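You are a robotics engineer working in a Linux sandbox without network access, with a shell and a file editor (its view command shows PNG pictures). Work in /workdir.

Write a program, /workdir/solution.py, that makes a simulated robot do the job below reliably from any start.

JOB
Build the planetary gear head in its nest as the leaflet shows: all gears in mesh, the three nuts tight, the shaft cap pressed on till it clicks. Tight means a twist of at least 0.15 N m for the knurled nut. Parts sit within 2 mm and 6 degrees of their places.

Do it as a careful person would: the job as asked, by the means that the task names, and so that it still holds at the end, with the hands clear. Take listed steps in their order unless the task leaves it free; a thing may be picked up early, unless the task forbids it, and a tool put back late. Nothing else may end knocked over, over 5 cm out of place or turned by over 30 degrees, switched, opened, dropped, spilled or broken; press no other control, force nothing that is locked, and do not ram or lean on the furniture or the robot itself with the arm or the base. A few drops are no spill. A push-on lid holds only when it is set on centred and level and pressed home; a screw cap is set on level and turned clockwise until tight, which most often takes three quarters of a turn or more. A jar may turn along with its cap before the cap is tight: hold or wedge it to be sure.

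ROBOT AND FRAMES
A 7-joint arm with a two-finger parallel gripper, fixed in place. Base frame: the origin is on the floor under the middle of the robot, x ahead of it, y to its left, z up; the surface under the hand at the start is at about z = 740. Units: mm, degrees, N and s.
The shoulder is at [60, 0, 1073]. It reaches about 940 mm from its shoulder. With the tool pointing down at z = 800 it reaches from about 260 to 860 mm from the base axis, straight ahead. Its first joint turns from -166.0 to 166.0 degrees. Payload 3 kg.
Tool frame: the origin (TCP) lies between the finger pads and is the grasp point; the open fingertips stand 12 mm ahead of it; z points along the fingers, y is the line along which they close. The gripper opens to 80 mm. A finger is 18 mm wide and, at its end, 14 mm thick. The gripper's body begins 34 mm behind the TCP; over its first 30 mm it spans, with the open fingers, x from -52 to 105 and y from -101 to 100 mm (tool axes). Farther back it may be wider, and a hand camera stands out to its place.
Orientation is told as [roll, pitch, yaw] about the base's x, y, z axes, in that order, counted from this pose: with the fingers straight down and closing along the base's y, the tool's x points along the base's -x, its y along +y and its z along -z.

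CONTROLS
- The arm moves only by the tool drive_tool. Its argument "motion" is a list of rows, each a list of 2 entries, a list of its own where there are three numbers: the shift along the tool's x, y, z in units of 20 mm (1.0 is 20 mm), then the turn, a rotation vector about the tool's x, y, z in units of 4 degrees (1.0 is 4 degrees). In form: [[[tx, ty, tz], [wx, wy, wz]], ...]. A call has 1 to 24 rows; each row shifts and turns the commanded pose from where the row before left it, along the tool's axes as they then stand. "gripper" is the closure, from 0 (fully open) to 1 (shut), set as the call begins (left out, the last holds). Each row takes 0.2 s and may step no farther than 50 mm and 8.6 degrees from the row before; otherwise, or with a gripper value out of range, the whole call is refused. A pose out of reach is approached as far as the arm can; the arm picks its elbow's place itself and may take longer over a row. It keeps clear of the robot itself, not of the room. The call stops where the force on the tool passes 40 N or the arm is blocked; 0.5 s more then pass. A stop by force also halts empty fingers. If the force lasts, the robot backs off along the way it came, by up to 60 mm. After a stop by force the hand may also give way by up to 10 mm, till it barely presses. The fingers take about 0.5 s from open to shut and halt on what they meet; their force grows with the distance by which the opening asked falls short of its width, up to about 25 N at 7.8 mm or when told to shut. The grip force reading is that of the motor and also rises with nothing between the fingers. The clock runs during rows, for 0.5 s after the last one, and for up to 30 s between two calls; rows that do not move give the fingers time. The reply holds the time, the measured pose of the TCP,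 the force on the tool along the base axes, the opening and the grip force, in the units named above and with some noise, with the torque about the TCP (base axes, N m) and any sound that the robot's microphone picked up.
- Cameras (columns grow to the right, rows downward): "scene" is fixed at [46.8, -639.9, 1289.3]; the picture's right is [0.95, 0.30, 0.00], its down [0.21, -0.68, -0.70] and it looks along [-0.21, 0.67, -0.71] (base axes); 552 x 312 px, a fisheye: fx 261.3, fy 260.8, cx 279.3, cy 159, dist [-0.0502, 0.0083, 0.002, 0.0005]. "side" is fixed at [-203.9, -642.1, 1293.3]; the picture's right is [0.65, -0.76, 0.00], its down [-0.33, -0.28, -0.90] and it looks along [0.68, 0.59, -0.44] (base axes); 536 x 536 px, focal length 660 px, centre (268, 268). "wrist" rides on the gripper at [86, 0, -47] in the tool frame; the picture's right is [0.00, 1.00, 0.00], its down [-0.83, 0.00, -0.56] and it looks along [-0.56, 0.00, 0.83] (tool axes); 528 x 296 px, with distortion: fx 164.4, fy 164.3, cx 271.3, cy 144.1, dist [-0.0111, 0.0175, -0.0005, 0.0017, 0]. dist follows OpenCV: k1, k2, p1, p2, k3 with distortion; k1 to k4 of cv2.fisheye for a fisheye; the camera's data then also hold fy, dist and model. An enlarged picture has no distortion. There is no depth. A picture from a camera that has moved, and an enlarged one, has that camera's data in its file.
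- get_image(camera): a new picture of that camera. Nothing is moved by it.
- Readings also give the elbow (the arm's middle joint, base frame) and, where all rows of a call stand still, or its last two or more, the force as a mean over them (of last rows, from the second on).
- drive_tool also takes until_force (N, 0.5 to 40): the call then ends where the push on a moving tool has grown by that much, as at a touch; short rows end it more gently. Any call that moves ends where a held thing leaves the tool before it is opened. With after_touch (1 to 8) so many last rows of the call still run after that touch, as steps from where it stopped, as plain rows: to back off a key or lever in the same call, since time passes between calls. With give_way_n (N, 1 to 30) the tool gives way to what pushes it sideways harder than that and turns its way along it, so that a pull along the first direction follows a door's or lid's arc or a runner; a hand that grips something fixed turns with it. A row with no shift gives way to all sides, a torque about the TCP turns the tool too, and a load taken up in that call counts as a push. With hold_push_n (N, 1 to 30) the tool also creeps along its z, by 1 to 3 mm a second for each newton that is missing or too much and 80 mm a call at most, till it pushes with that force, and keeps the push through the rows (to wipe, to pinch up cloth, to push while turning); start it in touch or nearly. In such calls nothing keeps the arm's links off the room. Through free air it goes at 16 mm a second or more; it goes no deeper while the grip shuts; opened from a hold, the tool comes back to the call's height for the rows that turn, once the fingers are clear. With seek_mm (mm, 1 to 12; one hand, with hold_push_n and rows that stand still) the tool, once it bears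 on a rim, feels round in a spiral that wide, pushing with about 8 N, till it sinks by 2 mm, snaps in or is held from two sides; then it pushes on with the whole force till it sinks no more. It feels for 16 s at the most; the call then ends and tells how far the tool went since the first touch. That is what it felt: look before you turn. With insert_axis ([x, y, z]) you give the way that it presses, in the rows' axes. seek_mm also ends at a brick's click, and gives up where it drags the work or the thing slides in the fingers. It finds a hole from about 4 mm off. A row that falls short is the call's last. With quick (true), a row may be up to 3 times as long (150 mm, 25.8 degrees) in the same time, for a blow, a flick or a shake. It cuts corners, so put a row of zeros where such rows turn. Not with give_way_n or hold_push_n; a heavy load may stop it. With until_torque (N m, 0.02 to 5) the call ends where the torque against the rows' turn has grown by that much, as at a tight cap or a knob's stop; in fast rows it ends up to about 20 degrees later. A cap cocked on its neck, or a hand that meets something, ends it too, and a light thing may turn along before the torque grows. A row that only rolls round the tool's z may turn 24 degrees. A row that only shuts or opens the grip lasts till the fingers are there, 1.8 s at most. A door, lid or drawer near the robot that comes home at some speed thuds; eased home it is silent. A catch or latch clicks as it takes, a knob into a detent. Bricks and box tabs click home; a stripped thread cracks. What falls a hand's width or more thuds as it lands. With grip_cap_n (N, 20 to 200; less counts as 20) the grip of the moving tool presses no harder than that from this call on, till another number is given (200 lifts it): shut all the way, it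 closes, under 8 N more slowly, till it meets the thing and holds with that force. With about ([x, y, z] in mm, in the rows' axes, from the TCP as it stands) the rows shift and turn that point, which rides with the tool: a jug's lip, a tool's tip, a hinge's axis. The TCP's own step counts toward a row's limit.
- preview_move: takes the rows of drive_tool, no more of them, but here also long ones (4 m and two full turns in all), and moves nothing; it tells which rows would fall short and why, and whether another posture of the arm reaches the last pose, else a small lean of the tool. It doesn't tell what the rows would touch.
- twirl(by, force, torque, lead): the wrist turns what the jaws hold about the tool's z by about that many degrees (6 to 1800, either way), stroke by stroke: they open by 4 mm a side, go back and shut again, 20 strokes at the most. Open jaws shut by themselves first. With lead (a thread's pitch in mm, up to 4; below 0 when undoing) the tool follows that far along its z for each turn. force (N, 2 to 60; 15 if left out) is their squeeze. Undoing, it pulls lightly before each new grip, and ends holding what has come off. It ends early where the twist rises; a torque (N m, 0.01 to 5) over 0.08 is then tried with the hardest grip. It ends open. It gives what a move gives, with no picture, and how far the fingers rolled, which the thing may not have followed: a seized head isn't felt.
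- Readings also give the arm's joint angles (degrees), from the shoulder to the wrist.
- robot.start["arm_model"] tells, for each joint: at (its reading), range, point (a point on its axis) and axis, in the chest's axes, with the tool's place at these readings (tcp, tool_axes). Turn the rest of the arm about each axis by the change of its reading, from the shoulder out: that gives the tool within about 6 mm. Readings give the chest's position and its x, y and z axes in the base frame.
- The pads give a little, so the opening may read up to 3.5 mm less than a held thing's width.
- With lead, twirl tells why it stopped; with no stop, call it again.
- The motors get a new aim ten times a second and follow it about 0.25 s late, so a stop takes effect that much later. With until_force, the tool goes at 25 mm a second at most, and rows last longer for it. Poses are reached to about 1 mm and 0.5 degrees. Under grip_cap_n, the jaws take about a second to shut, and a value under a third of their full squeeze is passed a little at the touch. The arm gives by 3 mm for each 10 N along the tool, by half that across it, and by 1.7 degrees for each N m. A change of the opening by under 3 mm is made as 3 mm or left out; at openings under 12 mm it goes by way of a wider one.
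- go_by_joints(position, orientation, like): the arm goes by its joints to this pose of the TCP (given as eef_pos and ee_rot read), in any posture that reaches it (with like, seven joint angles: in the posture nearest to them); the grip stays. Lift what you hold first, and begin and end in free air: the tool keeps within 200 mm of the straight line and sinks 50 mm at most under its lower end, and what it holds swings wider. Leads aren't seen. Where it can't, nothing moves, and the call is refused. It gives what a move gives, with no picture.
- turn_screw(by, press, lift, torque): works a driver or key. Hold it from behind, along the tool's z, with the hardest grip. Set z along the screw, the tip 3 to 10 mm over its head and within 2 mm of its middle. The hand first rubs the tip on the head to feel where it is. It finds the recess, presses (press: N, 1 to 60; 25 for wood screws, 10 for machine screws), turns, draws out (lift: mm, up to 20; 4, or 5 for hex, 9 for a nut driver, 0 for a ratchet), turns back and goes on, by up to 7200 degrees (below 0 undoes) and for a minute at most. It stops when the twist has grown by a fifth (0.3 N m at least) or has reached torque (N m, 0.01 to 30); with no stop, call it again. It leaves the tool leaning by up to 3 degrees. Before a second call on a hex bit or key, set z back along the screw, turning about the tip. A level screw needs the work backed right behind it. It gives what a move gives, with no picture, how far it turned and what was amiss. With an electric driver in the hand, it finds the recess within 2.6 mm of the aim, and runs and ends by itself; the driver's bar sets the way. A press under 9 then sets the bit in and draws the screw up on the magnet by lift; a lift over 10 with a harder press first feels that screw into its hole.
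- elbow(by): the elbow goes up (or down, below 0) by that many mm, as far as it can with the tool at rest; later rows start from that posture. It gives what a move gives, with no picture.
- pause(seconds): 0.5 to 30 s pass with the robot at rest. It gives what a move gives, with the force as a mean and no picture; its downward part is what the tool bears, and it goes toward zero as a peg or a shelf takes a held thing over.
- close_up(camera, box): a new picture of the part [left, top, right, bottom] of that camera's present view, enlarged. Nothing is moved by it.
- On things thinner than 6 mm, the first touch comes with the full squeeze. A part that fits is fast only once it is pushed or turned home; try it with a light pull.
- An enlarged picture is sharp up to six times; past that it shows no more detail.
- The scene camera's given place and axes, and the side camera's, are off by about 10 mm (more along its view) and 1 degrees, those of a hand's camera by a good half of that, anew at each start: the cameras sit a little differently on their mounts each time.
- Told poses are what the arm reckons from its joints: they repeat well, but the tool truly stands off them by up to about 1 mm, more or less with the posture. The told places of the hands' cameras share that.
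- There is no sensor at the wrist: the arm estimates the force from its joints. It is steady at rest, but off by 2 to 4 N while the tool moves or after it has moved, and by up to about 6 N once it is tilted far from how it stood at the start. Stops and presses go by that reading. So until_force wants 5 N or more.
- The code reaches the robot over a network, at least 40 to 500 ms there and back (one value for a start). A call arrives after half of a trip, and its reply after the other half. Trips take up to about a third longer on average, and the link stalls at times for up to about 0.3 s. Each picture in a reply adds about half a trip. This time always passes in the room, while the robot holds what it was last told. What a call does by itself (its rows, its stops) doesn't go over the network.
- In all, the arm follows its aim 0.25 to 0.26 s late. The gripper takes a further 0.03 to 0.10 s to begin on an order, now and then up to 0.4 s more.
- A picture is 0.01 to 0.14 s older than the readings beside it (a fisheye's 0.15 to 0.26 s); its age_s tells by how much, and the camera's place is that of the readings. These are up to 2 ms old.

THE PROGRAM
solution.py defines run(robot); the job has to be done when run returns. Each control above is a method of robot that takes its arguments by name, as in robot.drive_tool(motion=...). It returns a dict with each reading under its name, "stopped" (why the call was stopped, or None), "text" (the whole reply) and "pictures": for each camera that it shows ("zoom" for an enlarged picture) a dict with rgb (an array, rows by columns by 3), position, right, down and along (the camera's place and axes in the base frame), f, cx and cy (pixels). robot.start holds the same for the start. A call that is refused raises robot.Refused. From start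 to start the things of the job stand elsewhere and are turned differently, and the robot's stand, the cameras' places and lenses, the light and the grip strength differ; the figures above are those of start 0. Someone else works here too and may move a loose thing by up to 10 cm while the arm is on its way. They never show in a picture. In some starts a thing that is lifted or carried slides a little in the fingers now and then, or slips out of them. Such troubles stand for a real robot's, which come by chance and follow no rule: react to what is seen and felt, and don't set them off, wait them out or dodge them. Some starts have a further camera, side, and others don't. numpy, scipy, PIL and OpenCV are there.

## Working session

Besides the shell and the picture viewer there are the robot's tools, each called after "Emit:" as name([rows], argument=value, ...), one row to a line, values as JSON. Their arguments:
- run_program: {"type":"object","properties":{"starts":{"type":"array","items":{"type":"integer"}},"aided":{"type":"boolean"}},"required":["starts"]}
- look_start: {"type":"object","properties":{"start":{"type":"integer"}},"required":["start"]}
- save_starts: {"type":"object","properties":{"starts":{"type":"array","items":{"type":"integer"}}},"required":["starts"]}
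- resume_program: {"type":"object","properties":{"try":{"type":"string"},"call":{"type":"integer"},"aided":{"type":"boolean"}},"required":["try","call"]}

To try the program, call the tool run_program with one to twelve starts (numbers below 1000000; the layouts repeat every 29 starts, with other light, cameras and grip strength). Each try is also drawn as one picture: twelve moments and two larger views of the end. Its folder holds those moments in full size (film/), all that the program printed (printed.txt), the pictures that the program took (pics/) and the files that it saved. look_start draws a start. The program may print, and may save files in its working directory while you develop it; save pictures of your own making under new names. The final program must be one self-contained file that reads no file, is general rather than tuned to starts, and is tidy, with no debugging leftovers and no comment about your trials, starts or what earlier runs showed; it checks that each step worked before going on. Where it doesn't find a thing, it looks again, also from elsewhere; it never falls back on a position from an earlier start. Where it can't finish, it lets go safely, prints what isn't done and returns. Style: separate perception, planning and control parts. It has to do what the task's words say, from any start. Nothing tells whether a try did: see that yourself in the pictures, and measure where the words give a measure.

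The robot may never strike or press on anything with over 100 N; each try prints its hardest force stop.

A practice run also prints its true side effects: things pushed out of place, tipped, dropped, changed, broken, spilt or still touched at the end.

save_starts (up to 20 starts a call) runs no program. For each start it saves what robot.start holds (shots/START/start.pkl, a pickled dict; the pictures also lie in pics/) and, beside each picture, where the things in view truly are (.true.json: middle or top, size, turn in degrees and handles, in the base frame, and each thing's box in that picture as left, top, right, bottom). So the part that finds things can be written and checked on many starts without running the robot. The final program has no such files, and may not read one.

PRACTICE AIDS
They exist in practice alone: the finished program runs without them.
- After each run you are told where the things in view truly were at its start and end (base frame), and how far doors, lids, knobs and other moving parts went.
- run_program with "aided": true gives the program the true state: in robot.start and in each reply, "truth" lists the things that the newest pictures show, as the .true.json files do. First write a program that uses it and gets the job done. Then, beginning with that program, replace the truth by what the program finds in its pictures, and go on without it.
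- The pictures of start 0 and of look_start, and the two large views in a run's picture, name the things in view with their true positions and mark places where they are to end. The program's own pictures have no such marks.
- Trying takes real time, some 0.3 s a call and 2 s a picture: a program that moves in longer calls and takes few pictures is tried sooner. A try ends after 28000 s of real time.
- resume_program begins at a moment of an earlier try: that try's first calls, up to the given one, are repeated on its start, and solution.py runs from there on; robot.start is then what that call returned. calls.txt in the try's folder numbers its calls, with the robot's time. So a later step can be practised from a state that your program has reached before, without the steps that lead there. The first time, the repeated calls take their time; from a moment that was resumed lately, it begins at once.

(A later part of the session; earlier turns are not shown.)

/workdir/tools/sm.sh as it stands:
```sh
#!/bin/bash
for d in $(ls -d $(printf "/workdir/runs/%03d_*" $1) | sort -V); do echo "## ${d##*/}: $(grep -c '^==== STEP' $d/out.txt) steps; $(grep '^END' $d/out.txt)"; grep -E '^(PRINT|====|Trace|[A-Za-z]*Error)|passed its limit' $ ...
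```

Emit:
run_program(starts=[259,247,240,237,233,243,251,256])

```text
start 259: the program ran to its end; ended at 1474 s after 735 calls; force stops 0; side effects: none; picture: runs/041_start259/film.png
truly, at the start (base frame, mm): output flange middle [710.0, 449.0, 776.0], turned 120.0 degrees; gear head bearing middle [419.0, 339.0, 745.0], turned 80.0 degrees; gear head bearing middle [501.0, 310.0, 745.0], turned -32.0 degrees; output carrier middle [432.0, 214.0, 772.0], turned 68.0 degrees; stage carrier middle [465.0, 6.0, 755.0], turned 108.0 degrees; tall ring gear middle [619.0, 212.0, 755.0], turned -69.0 degrees; short ring gear middle [677.0, -159.0, 749.0], turned 2.0 degrees; steel planet gear middle [749.0, 339.0, 746.0], turned 141.0 degrees; steel planet gear middle [406.0, 444.0, 746.0], turned 0.0 degrees; steel planet gear middle [697.0, 70.0, 746.0], turned 145.0 degrees; nylon planet gear middle [505.0, -178.0, 746.0], turned 65.0 degrees; nylon planet gear middle [623.0, -306.0, 746.0], turned 146.0 degrees; nylon planet gear middle [691.0, -440.0, 746.0], turned 15.0 degrees; input pinion middle [625.0, -80.0, 763.0], turned 45.0 degrees; input flange middle [813.0, -263.0, 749.0], turned 165.0 degrees; knurled nut middle [647.0, 53.0, 748.0], turned -43.0 degrees
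truly, at the end (base frame, mm): output flange middle [557.0, 6.0, 810.0], turned 119.0 degrees; gear head bearing middle [560.0, 0.0, 848.0], turned 51.0 degrees; gear head bearing middle [560.0, 0.0, 790.0], turned -63.0 degrees; output carrier middle [560.0, 0.0, 781.0], turned 58.0 degrees; stage carrier middle [560.0, 0.0, 816.0], turned 172.0 degrees; tall ring gear middle [556.0, -6.0, 797.0], turned -121.0 degrees; short ring gear middle [567.0, 0.0, 822.0], turned -1.0 degrees; steel planet gear middle [551.0, 18.0, 807.0], turned 146.0 degrees; steel planet gear middle [549.0, -17.0, 807.0], turned -46.0 degrees; steel planet gear middle [580.0, -1.0, 807.0], turned 122.0 degrees; nylon planet gear middle [580.0, -3.0, 825.0], turned 84.0 degrees; nylon planet gear middle [552.0, 19.0, 825.0], turned -155.0 degrees; nylon planet gear middle [548.0, -16.0, 825.0], turned 60.0 degrees; input pinion middle [560.0, 0.0, 842.0], turned -33.0 degrees; input flange middle [557.0, 6.0, 841.0], turned 119.0 degrees; knurled nut middle [604.0, -1.0, 848.0], turned -114.0 degrees

start 247: the program ran to its end; ended at 1689 s after 788 calls; force stops 0; side effects: none; picture: runs/041_start247/film.png
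truly, at the start (base frame, mm): output flange middle [452.0, 588.0, 776.0], turned -145.0 degrees; gear head bearing middle [106.0, 674.0, 745.0], turned 73.0 degrees; gear head bearing middle [281.0, 569.0, 745.0], turned -9.0 degrees; output carrier middle [393.0, 397.0, 778.0], turned -147.0 degrees; stage carrier middle [569.0, 230.0, 755.0], turned -126.0 degrees; tall ring gear middle [205.0, 744.0, 755.0], turned 84.0 degrees; short ring gear middle [537.0, 443.0, 749.0], turned 165.0 degrees; steel planet gear middle [82.0, 799.0, 746.0], turned -26.0 degrees; steel planet gear middle [31.0, 624.0, 746.0], turned -123.0 degrees; steel planet gear middle [185.0, 543.0, 746.0], turned 71.0 degrees; nylon planet gear middle [283.0, 495.0, 746.0], turned -155.0 degrees; nylon planet gear middle [486.0, 183.0, 746.0], turned -109.0 degrees; nylon planet gear middle [414.0, 237.0, 746.0], turned 147.0 degrees; input pinion middle [704.0, 167.0, 763.0], turned 147.0 degrees; input flange middle [684.0, 333.0, 749.0], turned 138.0 degrees; knurled nut middle [439.0, 354.0, 748.0], turned -80.0 degrees
truly, at the end (base frame, mm): output flange middle [398.0, 459.0, 810.0], turned -75.0 degrees; gear head bearing middle [396.0, 466.0, 848.0], turned 37.0 degrees; gear head bearing middle [396.0, 466.0, 790.0], turned -9.0 degrees; output carrier middle [396.0, 466.0, 781.0], turned -135.0 degrees; stage carrier middle [397.0, 466.0, 816.0], turned -123.0 degrees; tall ring gear middle [401.0, 471.0, 797.0], turned 45.0 degrees; short ring gear middle [389.0, 468.0, 822.0], turned 165.0 degrees; steel planet gear middle [401.0, 446.0, 807.0], turned -69.0 degrees; steel planet gear middle [376.0, 471.0, 807.0], turned -125.0 degrees; steel planet gear middle [410.0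, 481.0, 807.0], turned 42.0 degrees; nylon planet gear middle [408.0, 483.0, 825.0], turned 146.0 degrees; nylon planet gear middle [406.0, 448.0, 825.0], turned -74.0 degrees; nylon planet gear middle [377.0, 467.0, 825.0], turned -166.0 degrees; input pinion middle [397.0, 466.0, 842.0], turned -175.0 degrees; input flange middle [389.0, 468.0, 841.0], turned 165.0 degrees; knurled nut middle [428.0, 498.0, 848.0], turned -10.0 degrees

start 240: the program ran to its end; ended at 1787 s after 897 calls; force stops 0; side effects: none; picture: runs/041_start240/film.png
truly, at the start (base frame, mm): output flange middle [182.0, 416.0, 776.0], turned -31.0 degrees; gear head bearing middle [8.0, 621.0, 745.0], turned 32.0 degrees; gear head bearing middle [282.0, 475.0, 745.0], turned -88.0 degrees; output carrier middle [350.0, 537.0, 759.0], turned 79.0 degrees; stage carrier middle [217.0, 290.0, 755.0], turned -10.0 degrees; tall ring gear middle [245.0, 622.0, 755.0], turned 58.0 degrees; short ring gear middle [584.0, 321.0, 749.0], turned -44.0 degrees; steel planet gear middle [245.0, 814.0, 746.0], turned 112.0 degrees; steel planet gear middle [140.0, 567.0, 746.0], turned 10.0 degrees; steel planet gear middle [131.0, 658.0, 746.0], turned 35.0 degrees; nylon planet gear middle [413.0, 368.0, 746.0], turned -12.0 degrees; nylon planet gear middle [637.0, 186.0, 746.0], turned -159.0 degrees; nylon planet gear middle [492.0, 377.0, 746.0], turned -105.0 degrees; input pinion middle [422.0, 488.0, 763.0], turned 49.0 degrees; input flange middle [821.0, 408.0, 749.0], turned 80.0 degrees; knurled nut middle [451.0, 131.0, 748.0], turned 20.0 degrees
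truly, at the end (base frame, mm): output flange middle [327.0, 389.0, 810.0], turned -75.0 degrees; gear head bearing middle [325.0, 396.0, 848.0], turned -5.0 degrees; output carrier middle [325.0, 396.0, 781.0], turned 104.0 degrees; stage carrier middle [325.0, 396.0, 816.0], turned -18.0 degrees; tall ring gear middle [327.0, 389.0, 797.0], turned -75.0 degrees; short ring gear middle [327.0, 389.0, 822.0], turned -75.0 degrees; steel planet gear middle [340.0, 410.0, 807.0], turned -25.0 degrees; steel planet gear middle [306.0, 402.0, 807.0], turned 45.0 degrees; nylon planet gear middle [306.0, 402.0, 825.0], turned -94.0 degrees; nylon planet gear middle [329.0, 376.0, 825.0], turned -119.0 degrees; nylon planet gear middle [340.0, 409.0, 825.0], turned -93.0 degrees; input pinion middle [326.0, 396.0, 842.0], turned 61.0 degrees; input flange middle [318.0, 398.0, 841.0], turned 165.0 degrees; knurled nut middle [357.0, 427.0, 848.0], turned 119.0 degrees; knurled nut middle [336.0, 353.0, 848.0], turned -5.0 degrees; knurled nut middle [282.0, 408.0, 848.0], turned -119.0 degrees

start 237: the program ran to its end; ended at 1685 s after 784 calls; force stops 0; side effects: none; picture: runs/041_start237/film.png
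truly, at the start (base frame, mm): output flange middle [509.0, -58.0, 776.0], turned -4.0 degrees; gear head bearing middle [637.0, -16.0, 745.0], turned -9.0 degrees; gear head bearing middle [635.0, -312.0, 745.0], turned 127.0 degrees; output carrier middle [403.0, -116.0, 772.0], turned 59.0 degrees; stage carrier middle [416.0, -641.0, 755.0], turned 114.0 degrees; tall ring gear middle [781.0, -18.0, 755.0], turned 41.0 degrees; short ring gear middle [536.0, -238.0, 749.0], turned 168.0 degrees; steel planet gear middle [451.0, -165.0, 746.0], turned 55.0 degrees; steel planet gear middle [885.0, -283.0, 746.0], turned -12.0 degrees; steel planet gear middle [828.0, -112.0, 746.0], turned 88.0 degrees; nylon planet gear middle [413.0, -454.0, 746.0], turned -107.0 degrees; nylon planet gear middle [309.0, -329.0, 746.0], turned 142.0 degrees; nylon planet gear middle [233.0, -309.0, 746.0], turned 158.0 degrees; input pinion middle [91.0, -475.0, 763.0], turned -115.0 degrees; input flange middle [315.0, -716.0, 749.0], turned 73.0 degrees; knurled nut middle [370.0, -347.0, 748.0], turned 27.0 degrees
truly, at the end (base frame, mm): output flange middle [436.0, -295.0, 810.0], turned -45.0 degrees; gear head bearing middle [431.0, -291.0, 848.0], turned -44.0 degrees; gear head bearing middle [432.0, -291.0, 790.0], turned 126.0 degrees; output carrier middle [432.0, -291.0, 781.0], turned 16.0 degrees; stage carrier middle [431.0, -291.0, 816.0], turned 143.0 degrees; tall ring gear middle [436.0, -295.0, 797.0], turned -45.0 degrees; short ring gear middle [425.0, -292.0, 822.0], turned -165.0 degrees; steel planet gear middle [446.0, -304.0, 807.0], turned 0.0 degrees; steel planet gear middle [412.0, -296.0, 807.0], turned -49.0 degrees; steel planet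 gear middle [436.0, -271.0, 807.0], turned 120.0 degrees; nylon planet gear middle [434.0, -271.0, 825.0], turned -61.0 degrees; nylon planet gear middle [448.0, -303.0, 825.0], turned 132.0 degrees; nylon planet gear middle [413.0, -299.0, 825.0], turned 179.0 degrees; input pinion middle [432.0, -291.0, 842.0], turned -67.0 degrees; input flange middle [433.0, -284.0, 841.0], turned 75.0 degrees; knurled nut middle [443.0, -247.0, 848.0], turned 52.0 degrees

start 233: the program ran to its end; ended at 1560 s after 752 calls; force stops 1, the hardest at 40 N; side effects: none; picture: runs/041_start233/film.png
truly, at the start (base frame, mm): output flange middle [177.0, 408.0, 776.0], turned -10.0 degrees; gear head bearing middle [232.0, 520.0, 745.0], turned -178.0 degrees; gear head bearing middle [339.0, 611.0, 745.0], turned -34.0 degrees; output carrier middle [269.0, 649.0, 772.0], turned -110.0 degrees; stage carrier middle [473.0, 64.0, 755.0], turned 150.0 degrees; tall ring gear middle [239.0, 827.0, 755.0], turned -47.0 degrees; short ring gear middle [433.0, 322.0, 749.0], turned 141.0 degrees; steel planet gear middle [25.0, 755.0, 746.0], turned -148.0 degrees; steel planet gear middle [107.0, 812.0, 746.0], turned -80.0 degrees; steel planet gear middle [-18.0, 510.0, 746.0], turned -120.0 degrees; nylon planet gear middle [528.0, 417.0, 746.0], turned 10.0 degrees; nylon planet gear middle [541.0, 108.0, 746.0], turned -163.0 degrees; nylon planet gear middle [651.0, 117.0, 746.0], turned 89.0 degrees; input pinion middle [414.0, 536.0, 763.0], turned 24.0 degrees; input flange middle [476.0, 491.0, 749.0], turned 46.0 degrees; knurled nut middle [662.0, 239.0, 748.0], turned 130.0 degrees
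truly, at the end (base frame, mm): output flange middle [327.0, 389.0, 810.0], turned -75.0 degrees; gear head bearing middle [326.0, 396.0, 790.0], turned -163.0 degrees; gear head bearing middle [325.0, 396.0, 848.0], turned 146.0 degrees; output carrier middle [326.0, 396.0, 781.0], turned -136.0 degrees; stage carrier middle [325.0, 395.0, 816.0], turned -148.0 degrees; tall ring gear middle [327.0, 389.0, 797.0], turned -76.0 degrees; short ring gear middle [330.0, 401.0, 822.0], turned 45.0 degrees; steel planet gear middle [306.0, 402.0, 807.0], turned -144.0 degrees; steel planet gear middle [331.0, 376.0, 807.0], turned -129.0 degrees; steel planet gear middle [340.0, 410.0, 807.0], turned -169.0 degrees; nylon planet gear middle [342.0, 406.0, 825.0], turned 18.0 degrees; nylon planet gear middle [307.0, 405.0, 825.0], turned -77.0 degrees; nylon planet gear middle [325.0, 375.0, 825.0], turned 141.0 degrees; input pinion middle [325.0, 396.0, 842.0], turned 18.0 degrees; input flange middle [330.0, 401.0, 841.0], turned 45.0 degrees; knurled nut middle [336.0, 353.0, 848.0], turned -102.0 degrees

start 243: the program ran to its end; ended at 1601 s after 781 calls; force stops 0; side effects: none; picture: runs/041_start243/film.png
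truly, at the start (base frame, mm): output flange middle [247.0, 850.0, 776.0], turned 152.0 degrees; gear head bearing middle [288.0, 436.0, 745.0], turned -11.0 degrees; gear head bearing middle [322.0, 543.0, 745.0], turned 103.0 degrees; output carrier middle [504.0, 497.0, 758.0], turned 102.0 degrees; stage carrier middle [499.0, 581.0, 755.0], turned -135.0 degrees; tall ring gear middle [181.0, 697.0, 755.0], turned -134.0 degrees; short ring gear middle [518.0, 353.0, 749.0], turned 47.0 degrees; steel planet gear middle [39.0, 709.0, 746.0], turned -109.0 degrees; steel planet gear middle [300.0, 611.0, 746.0], turned -164.0 degrees; steel planet gear middle [209.0, 524.0, 746.0], turned -164.0 degrees; nylon planet gear middle [556.0, 128.0, 746.0], turned 10.0 degrees; nylon planet gear middle [373.0, 265.0, 746.0], turned -47.0 degrees; nylon planet gear middle [719.0, 301.0, 746.0], turned -143.0 degrees; input pinion middle [601.0, 265.0, 763.0], turned 4.0 degrees; input flange middle [638.0, 438.0, 749.0], turned -123.0 degrees; knurled nut middle [763.0, 395.0, 748.0], turned 125.0 degrees
truly, at the end (base frame, mm): output flange middle [389.0, 468.0, 810.0], turned 165.0 degrees; gear head bearing middle [396.0, 467.0, 790.0], turned 34.0 degrees; gear head bearing middle [396.0, 466.0, 848.0], turned 92.0 degrees; output carrier middle [396.0, 466.0, 781.0], turned 107.0 degrees; stage carrier middle [396.0, 466.0, 816.0], turned -126.0 degrees; tall ring gear middle [390.0, 468.0, 797.0], turned 165.0 degrees; short ring gear middle [401.0, 471.0, 822.0], turned 45.0 degrees; steel planet gear middle [402.0, 447.0, 807.0], turned -150.0 degrees; steel planet gear middle [410.0, 481.0, 807.0], turned -173.0 degrees; steel planet gear middle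 [376.0, 471.0, 807.0], turned -150.0 degrees; nylon planet gear middle [405.0, 448.0, 825.0], turned 53.0 degrees; nylon planet gear middle [408.0, 483.0, 825.0], turned -44.0 degrees; nylon planet gear middle [376.0, 468.0, 825.0], turned -115.0 degrees; input pinion middle [396.0, 467.0, 842.0], turned 26.0 degrees; input flange middle [398.0, 460.0, 841.0], turned -75.0 degrees; knurled nut middle [408.0, 423.0, 848.0], turned -115.0 degrees

start 251: the program ran to its end; ended at 1553 s after 742 calls; force stops 1, the hardest at 40 N; side effects: none; picture: runs/041_start251/film.png
truly, at the start (base frame, mm): output flange middle [292.0, 407.0, 776.0], turned 70.0 degrees; gear head bearing middle [304.0, 573.0, 745.0], turned -81.0 degrees; gear head bearing middle [187.0, 435.0, 745.0], turned 50.0 degrees; output carrier middle [367.0, 610.0, 772.0], turned 131.0 degrees; stage carrier middle [666.0, 209.0, 755.0], turned -56.0 degrees; tall ring gear middle [94.0, 517.0, 755.0], turned 87.0 degrees; short ring gear middle [499.0, 421.0, 749.0], turned 116.0 degrees; steel planet gear middle [364.0, 706.0, 746.0], turned 99.0 degrees; steel planet gear middle [247.0, 606.0, 746.0], turned 152.0 degrees; steel planet gear middle [199.0, 685.0, 746.0], turned 77.0 degrees; nylon planet gear middle [767.0, 221.0, 746.0], turned 111.0 degrees; nylon planet gear middle [543.0, 177.0, 746.0], turned -167.0 degrees; nylon planet gear middle [376.0, 143.0, 746.0], turned 50.0 degrees; input pinion middle [621.0, 384.0, 763.0], turned 109.0 degrees; input flange middle [816.0, 31.0, 749.0], turned -17.0 degrees; knurled nut middle [598.0, 115.0, 748.0], turned 73.0 degrees
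truly, at the end (base frame, mm): output flange middle [401.0, 330.0, 810.0], turned 45.0 degrees; gear head bearing middle [396.0, 325.0, 848.0], turned -85.0 degrees; gear head bearing middle [397.0, 325.0, 790.0], turned -155.0 degrees; output carrier middle [396.0, 325.0, 781.0], turned 104.0 degrees; stage carrier middle [397.0, 325.0, 816.0], turned -20.0 degrees; tall ring gear middle [401.0, 330.0, 797.0], turned 45.0 degrees; short ring gear middle [401.0, 330.0, 822.0], turned 45.0 degrees; steel planet gear middle [377.0, 330.0, 807.0], turned 94.0 degrees; steel planet gear middle [411.0, 339.0, 807.0], turned 119.0 degrees; steel planet gear middle [401.0, 305.0, 807.0], turned 46.0 degrees; nylon planet gear middle [400.0, 305.0, 825.0], turned 125.0 degrees; nylon planet gear middle [378.0, 331.0, 825.0], turned -112.0 degrees; nylon planet gear middle [412.0, 338.0, 825.0], turned 77.0 degrees; input pinion middle [397.0, 325.0, 842.0], turned 143.0 degrees; input flange middle [401.0, 330.0, 841.0], turned 45.0 degrees; knurled nut middle [428.0, 356.0, 848.0], turned -175.0 degrees

start 256: the program ran to its end; ended at 1925 s after 787 calls; force stops 1, the hardest at 40 N; side effects: none; picture: runs/041_start256/film.png
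truly, at the start (base frame, mm): output flange middle [200.0, 490.0, 776.0], turned 175.0 degrees; gear head bearing middle [6.0, 596.0, 745.0], turned -29.0 degrees; gear head bearing middle [89.0, 810.0, 745.0], turned 23.0 degrees; output carrier middle [390.0, 516.0, 772.0], turned -96.0 degrees; stage carrier middle [191.0, 333.0, 755.0], turned 44.0 degrees; tall ring gear middle [222.0, 779.0, 755.0], turned -136.0 degrees; short ring gear middle [509.0, 372.0, 749.0], turned 146.0 degrees; steel planet gear middle [132.0, 392.0, 746.0], turned 86.0 degrees; steel planet gear middle [121.0, 629.0, 746.0], turned 149.0 degrees; steel planet gear middle [83.0, 564.0, 746.0], turned -1.0 degrees; nylon planet gear middle [368.0, 178.0, 746.0], turned -27.0 degrees; nylon planet gear middle [783.0, 367.0, 746.0], turned 18.0 degrees; nylon planet gear middle [564.0, 182.0, 746.0], turned -143.0 degrees; input pinion middle [395.0, 266.0, 763.0], turned 73.0 degrees; input flange middle [771.0, 86.0, 749.0], turned -136.0 degrees; knurled nut middle [684.0, 196.0, 748.0], turned 168.0 degrees
truly, at the end (base frame, mm): output flange middle [318.0, 397.0, 810.0], turned 165.0 degrees; gear head bearing middle [325.0, 396.0, 790.0], turned -59.0 degrees; gear head bearing middle [325.0, 396.0, 848.0], turned -8.0 degrees; output carrier middle [325.0, 396.0, 781.0], turned -21.0 degrees; stage carrier middle [325.0, 397.0, 816.0], turned -9.0 degrees; tall ring gear middle [318.0, 397.0, 797.0], turned 165.0 degrees; short ring gear middle [318.0, 397.0, 822.0], turned 165.0 degrees; steel planet gear middle [341.0, 409.0, 807.0], turned 53.0 degrees; steel planet gear middle [329.0, 376.0, 807.0], turned 126.0 degrees; steel planet gear middle [306.0, 403.0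, 807.0], turned 8.0 degrees; nylon planet gear middle [338.0, 412.0, 825.0], turned -18.0 degrees; nylon planet gear middle [333.0, 378.0, 825.0], turned 3.0 degrees; nylon planet gear middle [305.0, 400.0, 825.0], turned -80.0 degrees; input pinion middle [325.0, 396.0, 842.0], turned 85.0 degrees; input flange middle [327.0, 389.0, 841.0], turned -75.0 degrees; knurled nut middle [336.0, 353.0, 848.0], turned -65.0 degrees
```

```bash
cd /workdir; bash tools/sm.sh 41; for s in 259 247 240 237 233 243 251 256; do echo "== $s: $(grep -E 'TWIST' runs/041_start$s/out.txt | tr -d '\n') $(grep -E 'pressed' runs/041_start$s/out.txt | tr -d '\n')"; grep -n -E "passed 40|40 N|leant|blocked" runs/041_start$s/out.txt | cut -c1-260; done
```

```text
## 041_start233: 19 steps; END real 4758 cpu 166
   [knurled nut/0 call] #527 limit at 40
   [shaft cap/0 call] The gear head is built.
## 041_start237: 19 steps; END real 3724 cpu 206
   [steel planet gear/1] Trying again, as the steel planet gear is not where it was just now.
   [shaft cap/0 call] The gear head is built.
## 041_start240: 19 steps; END real 3820 cpu 278
   [steel planet gear/0] Trying again, as the steel planet gear is not where it was just now.
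   [shaft cap/0 call] The gear head is built.
## 041_start243: 19 steps; END real 3803 cpu 179
   [bearing/0 call 125] Trying again, as the bearing is not where it was just now.
   [shaft cap/0 call] The gear head is built.
## 041_start247: 19 steps; END real 4558 cpu 221
   [shaft cap/0 call] The gear head is built.
## 041_start251: 19 steps; END real 3703 cpu 174
   [bearing/0 call 91] Trying again, as the bearing slipped out of the fingers.
   [bearing/0 call 91] #146 limit at 40
   [stage carrier/0 call] Trying again, as the stage carrier slipped out of the fingers.
   [shaft cap/0 call] The gear head is built.
## 041_start256: 19 steps; END real 4943 cpu 168
   [bearing/0 call 101] #131 limit at 40
   [shaft cap/0 call] The gear head is built.
## 041_start259: 19 steps; END real 3786 cpu 180
   [shaft cap/0 call] The gear head is built.
== 259:   TWIST 0.27  TWIST 0.28  TWIST 0.0   pressed True  pressed True  pressed True
== 247:   TWIST 0.27  TWIST 0.3  TWIST 0.28   pressed True  pressed True  pressed True  pressed True
== 240:   TWIST 0.0  TWIST 0.0  TWIST 0.29   pressed True  pressed True  pressed True
== 237:   TWIST 0.29  TWIST 0.25  TWIST 0.27   pressed True  pressed True  pressed True
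== 233:   TWIST 0.25  TWIST 0.27  TWIST 0.26   pressed True  pressed True  pressed True
794:   #527 drive n1 gripp=0.65 t1014 [356.7 428.3 862.7] [-0.1 0.1 -44.9] F[0 -1 1] w27.9 g0 J3=-20 J7=92 stopped in row 1: the force on the tool passed its limit at 40 N (the readings are from after the stop); the commanded pose is now the measured one
== 243:   TWIST 0.23  TWIST 0.22  TWIST 0.28   pressed True  pressed True  pressed True
== 251:   TWIST 0.21  TWIST 0.22  TWIST 0.28   pressed True  pressed True  pressed True
195:   #146 drive n22 hold_=28 t327 [397.4 323.3 807.6] [-0.2 -0.1 105.0] F[1 -1 2] w15.2 g1 J3=4 J7=-59 stopped in row 4: the force on the tool passed its limit at 40 N (the readings are from after the stop); the commanded pose is now the measured one
== 256:   TWIST 0.27  TWIST 0.0  TWIST 0.2   pressed True  pressed True  pressed True
164:   #131 drive n5 hold_=3 t340 [325.6 393.7 807.6] [-0.1 0.0 105.0] F[1 0 0] w14.7 g0 J3=-9 J7=-55 stopped in row 3: the force on the tool passed its limit at 40 N (the readings are from after the stop); the commanded pose is now the measured one
```

```bash
cd /workdir && grep -n -B6 -A8 "TWIST 0.0" runs/041_start259/out.txt | cut -c1-330; echo; grep -n -B3 -A6 "TWIST 0.0" runs/041_start240/out.txt | cut -c1-330;  grep -n -B3 -A6 "TWIST 0.0" runs/041_start256/out.txt | cut -c1-330; grep -B2 "TWIST 0.2" runs/041_start251/out.txt | cut -c1-400
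```

```text
951-   #642 drive n16 gripp=1 t1251 [536.9 -38.7 864.9] [-0.2 0.0 -114.2] F[-1 2 5] w18.2 g27 J3=-35 J7=99 
952-   #643 drive n1 gripp=0.65 t1252 [536.8 -38.9 864.0] [-0.2 0.0 -113.7] F[0 1 2] w28.3 g0 J3=-35 J7=99 
953-  seated knurled nut [-0.25 0.22 0.99] yaw -0.0 tilt 0.1 score 0.90
954-  shot 117 seated
955-    .645 drive n15  t1256 [536.9 -39.0 864.5] [0.1 0.0 174.8] F[-1 0 2] w28.3 g0 J3=-1 J7=-180 
956-   #646 twirl n0 by=900 lead=0.2 torqu=0.3 force=25 t1324 [536.7 -38.2 864.3] [0.0 -0.1 -4.6] F[-1 0 2] w30.2 g0 J3=-15 J7=-4 fingers rolled: 900.0 | strokes: 8
957:  TWIST 0.0
958-    .647 drive n10  t1327 [537.3 -39.0 863.6] [0.2 0.0 -178.5] F[-2 1 0] w30.2 g0 J3=7 J7=-184 
959-   #648 drive n16 gripp=1 t1331 [536.0 -39.2 864.3] [-0.1 -0.4 -108.9] F[-6 2 2] w18.5 g27 J3=-25 J7=98 
960-   #649 drive n1 gripp=0.65 t1332 [537.4 -38.9 864.2] [-0.1 0.1 -109.0] F[-3 1 1] w28.6 g0 J3=-25 J7=97 
961-  seated knurled nut [-0.57 0.49 -0.27] yaw 0.0 tilt 0.1 score 0.88
962-  shot 118 seated
963-    .651 drive n5  t1334 [536.7 -38.5 884.6] [-0.1 0.1 -108.9] F[-1 -2 1] w28.6 g0 J3=-26 J7=99 
964-    .652 drive n3  t1335 [529.5 -62.1 900.5] [-0.1 0.2 -108.9] F[0 1 0] w28.6 g0 J3=-28 J7=98 
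965-   #653 elbow n0 by=200 t1336 [529.5 -62.3 900.0] [-0.1 0.1 -108.9] F[0 2 1] w28.6 g0 J3=-28 J7=98 out of reach, approached as far as the arm can: row 1

1049-  shot 126 seated
1050-    .692 drive n15  t1294 [356.0 427.6 864.4] [0.1 -0.5 -115.4] F[1 0 2] w28.1 g0 J3=40 J7=-173 
1051-   #693 twirl n0 by=900 lead=0.2 torqu=0.3 force=25 t1350 [357.6 427.2 863.9] [0.0 0.8 64.9] F[0 1 3] w30.4 g0 J3=21 J7=-2 fingers rolled: 900.0 | strokes: 6
1052:  TWIST 0.0
1053-    .694 drive n10  t1353 [356.0 427.2 863.4] [0.0 0.1 -107.0] F[0 0 1] w30.4 g0 J3=52 J7=-174 
1054-   #695 drive n16 gripp=1 t1357 [356.3 427.8 864.3] [-0.1 0.1 -37.1] F[1 1 2] w18.2 g34 J3=6 J7=94 
1055-   #696 drive n1 gripp=0.65 t1358 [356.3 427.7 864.3] [-0.1 0.1 -37.1] F[1 1 1] w28.1 g0 J3=6 J7=94 
1056-  seated knurled nut [-0.19 -0.16 0.43] yaw 0.0 tilt 0.3 score 0.87
1057-  shot 127 seated
1058-    .698 drive n5  t1360 [356.0 428.0 884.7] [0.0 0.1 -37.1] F[1 0 0] w28.1 g0 J3=7 J7=94 
--
1133-  shot 138 seated
1134-    .753 drive n12  t1454 [281.6 407.0 863.9] [0.0 0.1 -104.6] F[1 0 1] w28.3 g0 J3=41 J7=-183 
1135-   #754 twirl n0 by=900 lead=0.2 torqu=0.3 force=25 t1509 [282.4 407.7 862.6] [-0.1 -0.3 75.4] F[0 0 1] w29.6 g0 J3=27 J7=-7 fingers rolled: 900.0 | strokes: 6
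1136:  TWIST 0.0
1137-    .755 drive n11  t1512 [281.9 407.5 864.6] [0.1 0.0 -101.8] F[0 1 1] w29.6 g0 J3=52 J7=-180 
1138-   #756 drive n16 gripp=1 t1516 [282.8 407.7 864.2] [0.1 -0.2 -32.0] F[2 3 1] w18.5 g34 J3=15 J7=97 
1139-   #757 drive n1 gripp=0.65 t1516 [282.1 407.0 864.2] [0.1 -0.2 -32.0] F[1 1 0] w28.3 g0 J3=15 J7=97 
1140-  seated knurled nut [0.24 -0.13 0.07] yaw 0.0 tilt 0.0 score 0.96
1141-  shot 139 seated
1142-    .759 drive n5  t1518 [281.4 407.1 883.7] [0.1 -0.2 -32.0] F[0 0 0] w28.3 g0 J3=16 J7=96 
900-  shot 106 seated
901-    .604 drive n14  t1441 [282.3 407.4 864.9] [0.1 0.1 -115.6] F[1 -1 0] w28.5 g0 J3=-1 J7=-183 
902-   #605 twirl n0 by=900 lead=0.2 torqu=0.3 force=25 t1504 [282.6 407.9 865.0] [0.1 -0.8 -13.5] F[0 0 -1] w29.5 g0 J3=14 J7=80 fingers rolled: 797.0 | strokes: 8
903:  TWIST 0.0
904-    .606 drive n14  t1507 [282.0 406.9 864.2] [-0.2 0.2 -103.8] F[0 0 0] w29.5 g0 J3=48 J7=-181 
905-   #607 drive n16 gripp=1 t1512 [282.5 407.2 864.7] [0.3 0.1 -34.1] F[2 5 -2] w18.4 g25 J3=13 J7=98 
906-   #608 drive n1 gripp=0.65 t1513 [282.0 406.3 864.4] [0.2 0.1 -33.8] F[1 2 -3] w28.5 g0 J3=13 J7=98 
907-  seated knurled nut [0.12 -0.11 0.06] yaw 0.0 tilt 0.1 score 0.93
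908-  shot 107 seated
909-    .610 drive n5  t1516 [281.8 406.9 884.5] [0.3 0.1 -33.8] F[0 2 -1] w28.5 g0 J3=14 J7=97 
    .539 drive n9  t1059 [428.0 356.2 864.3] [0.2 0.0 -122.4] F[1 -1 0] w28.1 g0 J3=32 J7=-181 
   #540 twirl n0 by=900 lead=0.2 torqu=0.3 force=25 t1120 [428.0 356.3 864.9] [0.0 -0.7 69.1] F[1 -1 2] w30.3 g0 J3=16 J7=-20 fingers rolled: 500.0 | strokes: 8 | stopped: it turns too hard, or the strokes slip, at about 0.21 N m
  TWIST 0.21
--
    .600 drive n10  t1236 [353.2 336.1 864.0] [0.2 0.2 -118.4] F[1 -1 1] w28.5 g0 J3=29 J7=-187 
   #601 twirl n0 by=900 lead=0.2 torqu=0.3 force=25 t1252 [353.4 336.1 863.7] [0.0 -0.2 68.9] F[1 0 2] w29.6 g0 J3=16 J7=-17 fingers rolled: 151.0 | strokes: 3 | stopped: it turns too hard, or the strokes slip, at about 0.22 N m
  TWIST 0.22
--
    .659 drive n15  t1364 [408.4 281.1 864.3] [0.1 0.1 -131.0] F[0 -1 2] w28.1 g0 J3=17 J7=-187 
   #660 twirl n0 by=900 lead=0.2 torqu=0.3 force=25 t1412 [408.2 281.8 863.8] [0.0 0.0 96.2] F[1 -1 2] w29.6 g0 J3=16 J7=-54 fingers rolled: 474.0 | strokes: 7 | stopped: it turns too hard, or the strokes slip, at about 0.28 N m
  TWIST 0.28
```

View /workdir/runs/041_start240/film.png

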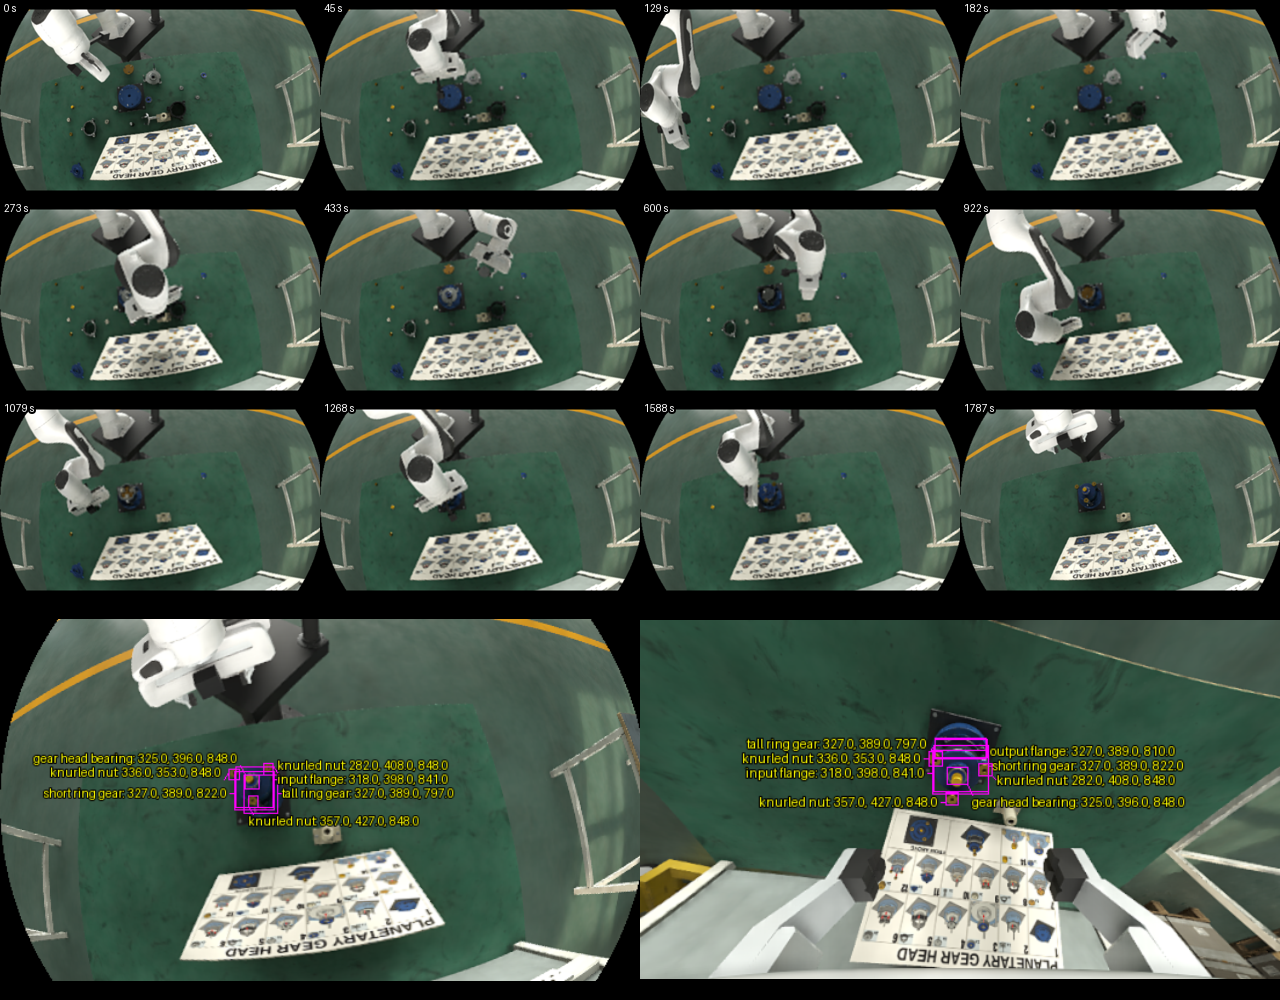

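```bash
cd /workdir && cat exp/harness.py; grep -n -E "^(646|647|648|649)[^0-9]" runs/041_start259/calls.txt | cut -c1-300; grep -n twirl runs/041_start259/calls.txt | cut -c1-300; head -3 runs/041_start259/calls.txt; tail -5 runs/041_start259/printed.txt | cut -c1-300; ls exp; grep -rn "twirl" runs/03[4-7]_*/out.txt | cut -c1-60,130-330
```

```text
import pickle, base64, zlib, time, traceback, json
np.set_printoptions(precision=2,suppress=True,linewidth=200)
STATE=None; CALL0=0; TORQUE=False
_out=None
def log(*a):
    global _out
    if _out is None: _out=open('out.txt','w')
    _out.write(' '.join(str(x) for x in a)+'\n'); _out.flush()
def describe(f): return '[%.2f %.2f %.2f] yaw %.1f tilt %.1f'%(*f[:3,3],yaw_of(f),tilt_of(f))
class Spy:
    def __init__(s,robot): s._r=robot; s.n=CALL0; s.start=robot.start; s.Refused=robot.Refused
    def __getattr__(s,name):
        fn=getattr(s._r,name)
        def call(**kw):
            r=fn(**kw); s.n+=1; s.last=r
            if 'eef_pos' in r:
                k={a:b for a,b in kw.items() if a!='motion'}
                extra=[l for l in r['text'].split('\n') if l.split(':')[0] not in ('t','eef_pos','ee_rot','force','mean force','wrist_torque','grip_width','grip_force','joint angles','elbow','chest position','chest axes','stops so far') and not l.startswith('joints allow')]
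                extra=[l.replace('the force on the tool changed by as much as was asked; the call ended there','TOUCH')[:230] for l in extra]
                log(('   #' if k or extra else '    .')+('%d %s n%d %s t%.0f %s %s F%s w%.1f g%.0f J3=%.0f J7=%.0f '%(s.n,name[:5],len(kw.get('motion',[])),' '.join('%s=%.3g'%(a[:5],b) if np.isscalar(b) else a for a,b in k.items()),r['t'],r['eef_pos'],r['ee_rot'],[round(x) for x in r.get('mean force',r['force'])],r['grip_width'],r['grip_force'],r['joint angles'][2],r['joint angles'][6])).replace(',','')+('Tz=%.2f '%r['wrist_torque'][2] if TORQUE else '')+' | '.join(extra))
            return r
        return call
def overlay(view,items,sc=1.0,blockers=()):
    im=cv2.resize(view.rgb,None,fx=sc,fy=sc,interpolation=cv2.INTER_CUBIC)
    for shape,frame in items:
        p,t=outline(shape,frame,view,blockers)
        for q in (view.project(transform(frame,p)) if len(p) else []):
            q=((q+0.5)*sc-0.5).round().astype(int)
            if 0<=q[0]<im.shape[1]-1 and 0<=q[1]<im.shape[0]-1: im[q[1]:q[1]+1,q[0]:q[0]+2]=(255,0,0)
    return im
_shots=[0]
def shot(name,view,items=(),blockers=()):
    im=overlay(view,items,1.0,blockers); _shots[0]+=1; text='%d %s'%(_shots[0],name)
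    cv2.putText(im,text,(3,13),0,0.45,(0,0,0),3); cv2.putText(im,text,(3,13),0,0.45,(255,255,0),1)
    cv2.imwrite('s%03d.jpg'%_shots[0],im[...,::-1],[1,93]); log('  shot',text)
646:646 1324.2 s twirl
647:647 1326.9 s drive_tool
648:648 1330.9 s drive_tool
649:649 1331.9 s drive_tool
536:536 1047.0 s twirl
593:593 1163.5 s twirl
646:646 1324.2 s twirl
1 0.1 s get_image
2 1.7 s go_by_joints
3 3.0 s drive_tool
d1.py
e1.py
e2.py
e3.py
e4.py
f1.py
harness.py
n1.py
n2.py
n3.py
quick.py
resume.py
trace.py
which.py
runs/034_start17/out.txt:149:   #102 twirl n0 by=1e+03 lead= -2 0] w30.2 g0 J3=-7 J7=93 Tz=-0.22 fingers rolled: 1000.0 | strokes: 6
runs/036_start64/out.txt:743:   #509 twirl n0 by=900 lead=0.] w29.5 g0 J3=13 J7=2 fingers rolled: 167.0 | strokes: 3 | stopped: it turns too hard, or the strokes slip, at about 0.24 N m
runs/036_start64/out.txt:821:   #563 twirl n0 by=900 lead=0. 1] w29.5 g0 J3=15 J7=69 fingers rolled: 797.0 | strokes: 8
runs/036_start64/out.txt:900:   #620 twirl n0 by=900 lead=0. 0] w29.5 g0 J3=12 J7=25 fingers rolled: 561.0 | strokes: 5 | stopped: it turns too hard, or the strokes slip, at about 0.24 N m
runs/036_start67/out.txt:790:   #536 twirl n0 by=900 lead=0.] w29.4 g0 J3=16 J7=-0 fingers rolled: 900.0 | strokes: 6
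runs/036_start67/out.txt:876:   #599 twirl n0 by=900 lead=0.0] w29.6 g0 J3=13 J7=23 fingers rolled: 164.0 | strokes: 3 | stopped: it turns too hard, or the strokes slip, at about 0.23 N m
runs/036_start67/out.txt:966:   #662 twirl n0 by=900 lead=0.0 1] w29.6 g0 J3=20 J7=-55 fingers rolled: 294.0 | strokes: 4 | stopped: it turns too hard, or the strokes slip, at about 0.26 N m
runs/036_start72/out.txt:786:   #540 twirl n0 by=900 lead=0.4] w29.6 g0 J3=16 J7=-1 fingers rolled: 529.0 | strokes: 5 | stopped: the twist at the wrist rose to the torque asked for
runs/036_start72/out.txt:861:   #593 twirl n0 by=900 lead=0.3 -2] w29.6 g0 J3=22 J7=-10 fingers rolled: 330.0 | strokes: 4 | stopped: it turns too hard, or the strokes slip, at about 0.26 N m
runs/036_start72/out.txt:940:   #649 twirl n0 by=900 lead=0. 1 0] w29.6 g0 J3=30 J7=-48 fingers rolled: 664.0 | strokes: 10 | stopped: it turns too hard, or the strokes slip, at about 0.28 N m
runs/036_start77/out.txt:772:   #524 twirl n0 by=900 lead=0.0] w30.5 g0 J3=-17 J7=31 fingers rolled: 545.0 | strokes: 5 | stopped: the twist at the wrist rose to the torque asked for
runs/036_start77/out.txt:846:   #576 twirl n0 by=900 lead=0. -1] w29.4 g0 J3=17 J7=-61 fingers rolled: 654.0 | strokes: 6 | stopped: it turns too hard, or the strokes slip, at about 0.28 N m
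runs/036_start77/out.txt:923:   #631 twirl n0 by=900 lead=0. 0] w29.4 g0 J3=2 J7=48 fingers rolled: 377.0 | strokes: 4 | stopped: it turns too hard, or the strokes slip, at about 0.26 N m
runs/037_start0/out.txt:813:   #549 twirl n0 by=900 lead=0.2w30.4 g0 J3=5 J7=-14 fingers rolled: 140.0 | strokes: 3 | stopped: it turns too hard, or the strokes slip, at about 0.21 N m
runs/037_start0/out.txt:895:   #608 twirl n0 by=900 lead=0.2 -2] w29.4 g0 J3=6 J7=40 fingers rolled: 194.0 | strokes: 3 | stopped: it turns too hard, or the strokes slip, at about 0.26 N m
runs/037_start0/out.txt:977:   #667 twirl n0 by=900 lead=0.2-2] w30.2 g0 J3=-3 J7=30 fingers rolled: 191.0 | strokes: 3 | stopped: it turns too hard, or the strokes slip, at about 0.22 N m
runs/037_start21/out.txt:879:   #592 twirl n0 by=900 lead=0. w30.2 g0 J3=0 J7=-5 fingers rolled: 339.0 | strokes: 4 | stopped: it turns too hard, or the strokes slip, at about 0.24 N m
runs/037_start3/out.txt:897:   #608 twirl n0 by=900 lead=0.21] w29.4 g0 J3=15 J7=26 fingers rolled: 381.0 | strokes: 4 | stopped: it turns too hard, or the strokes slip, at about 0.24 N m
runs/037_start3/out.txt:972:   #661 twirl n0 by=900 lead=0.2] w30.4 g0 J3=22 J7=-7 fingers rolled: 721.0 | strokes: 8
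runs/037_start3/out.txt:1047:   #714 twirl n0 by=900 lead=0.0] w30.4 g0 J3=21 J7=-8 fingers rolled: 900.0 | strokes: 6
runs/037_start69/out.txt:813:   #545 twirl n0 by=900 lead=0.0] w30.2 g0 J3=-1 J7=8 fingers rolled: 329.0 | strokes: 4 | stopped: the twist at the wrist rose to the torque asked for
runs/037_start69/out.txt:888:   #598 twirl n0 by=900 lead=0.1] w29.5 g0 J3=14 J7=0 fingers rolled: 900.0 | strokes: 6
runs/037_start69/out.txt:999:   #676 twirl n0 by=900 lead=0.2 0] w30.4 g0 J3=25 J7=-41 fingers rolled: 674.0 | strokes: 8 | stopped: the twist at the wrist rose to the torque asked for
runs/037_start7/out.txt:852:   #575 twirl n0 by=900 lead=0.2 w29.7 g0 J3=5 J7=-35 fingers rolled: 319.0 | strokes: 4 | stopped: it turns too hard, or the strokes slip, at about 0.25 N m
runs/037_start7/out.txt:927:   #628 twirl n0 by=900 lead=0.21] w30.6 g0 J3=3 J7=-39 fingers rolled: 499.0 | strokes: 7 | stopped: it turns too hard, or the strokes slip, at about 0.25 N m
runs/037_start7/out.txt:1007:   #686 twirl n0 by=900 lead=0.-2] w29.7 g0 J3=-3 J7=-39 fingers rolled: 499.0 | strokes: 7 | stopped: the twist at the wrist rose to the torque asked for
```

```bash
cd /workdir && cat exp/n3.py; ls -d runs/03[2-5]*; grep -h -E "Tz=" runs/035_*/out.txt | grep -E "gripp=1|twirl|until" | cut -c1-250 | head -60
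```

```text
def script(b):
    b.seat=_ctx['state']['extra'][1]; b.finish(STEPS[-2])
    if ':17:' in _ctx['name']: b.install(STEPS[-1]); b.install(STEPS[-5])
runs/032_start21
runs/033_start21
runs/034_start17
runs/035_start21
   #6 drive n21 until=6 t1210 [560.8 0.9 871.4] [0.0 -0.1 45.1] F[2 -1 1] w14.9 g0 J3=5 J7=-44 Tz=-0.01 stopped in row 18: the force on the tool changed by as much as was asked; the commanded pose now lies on the row's line, as far along as the tool 
```

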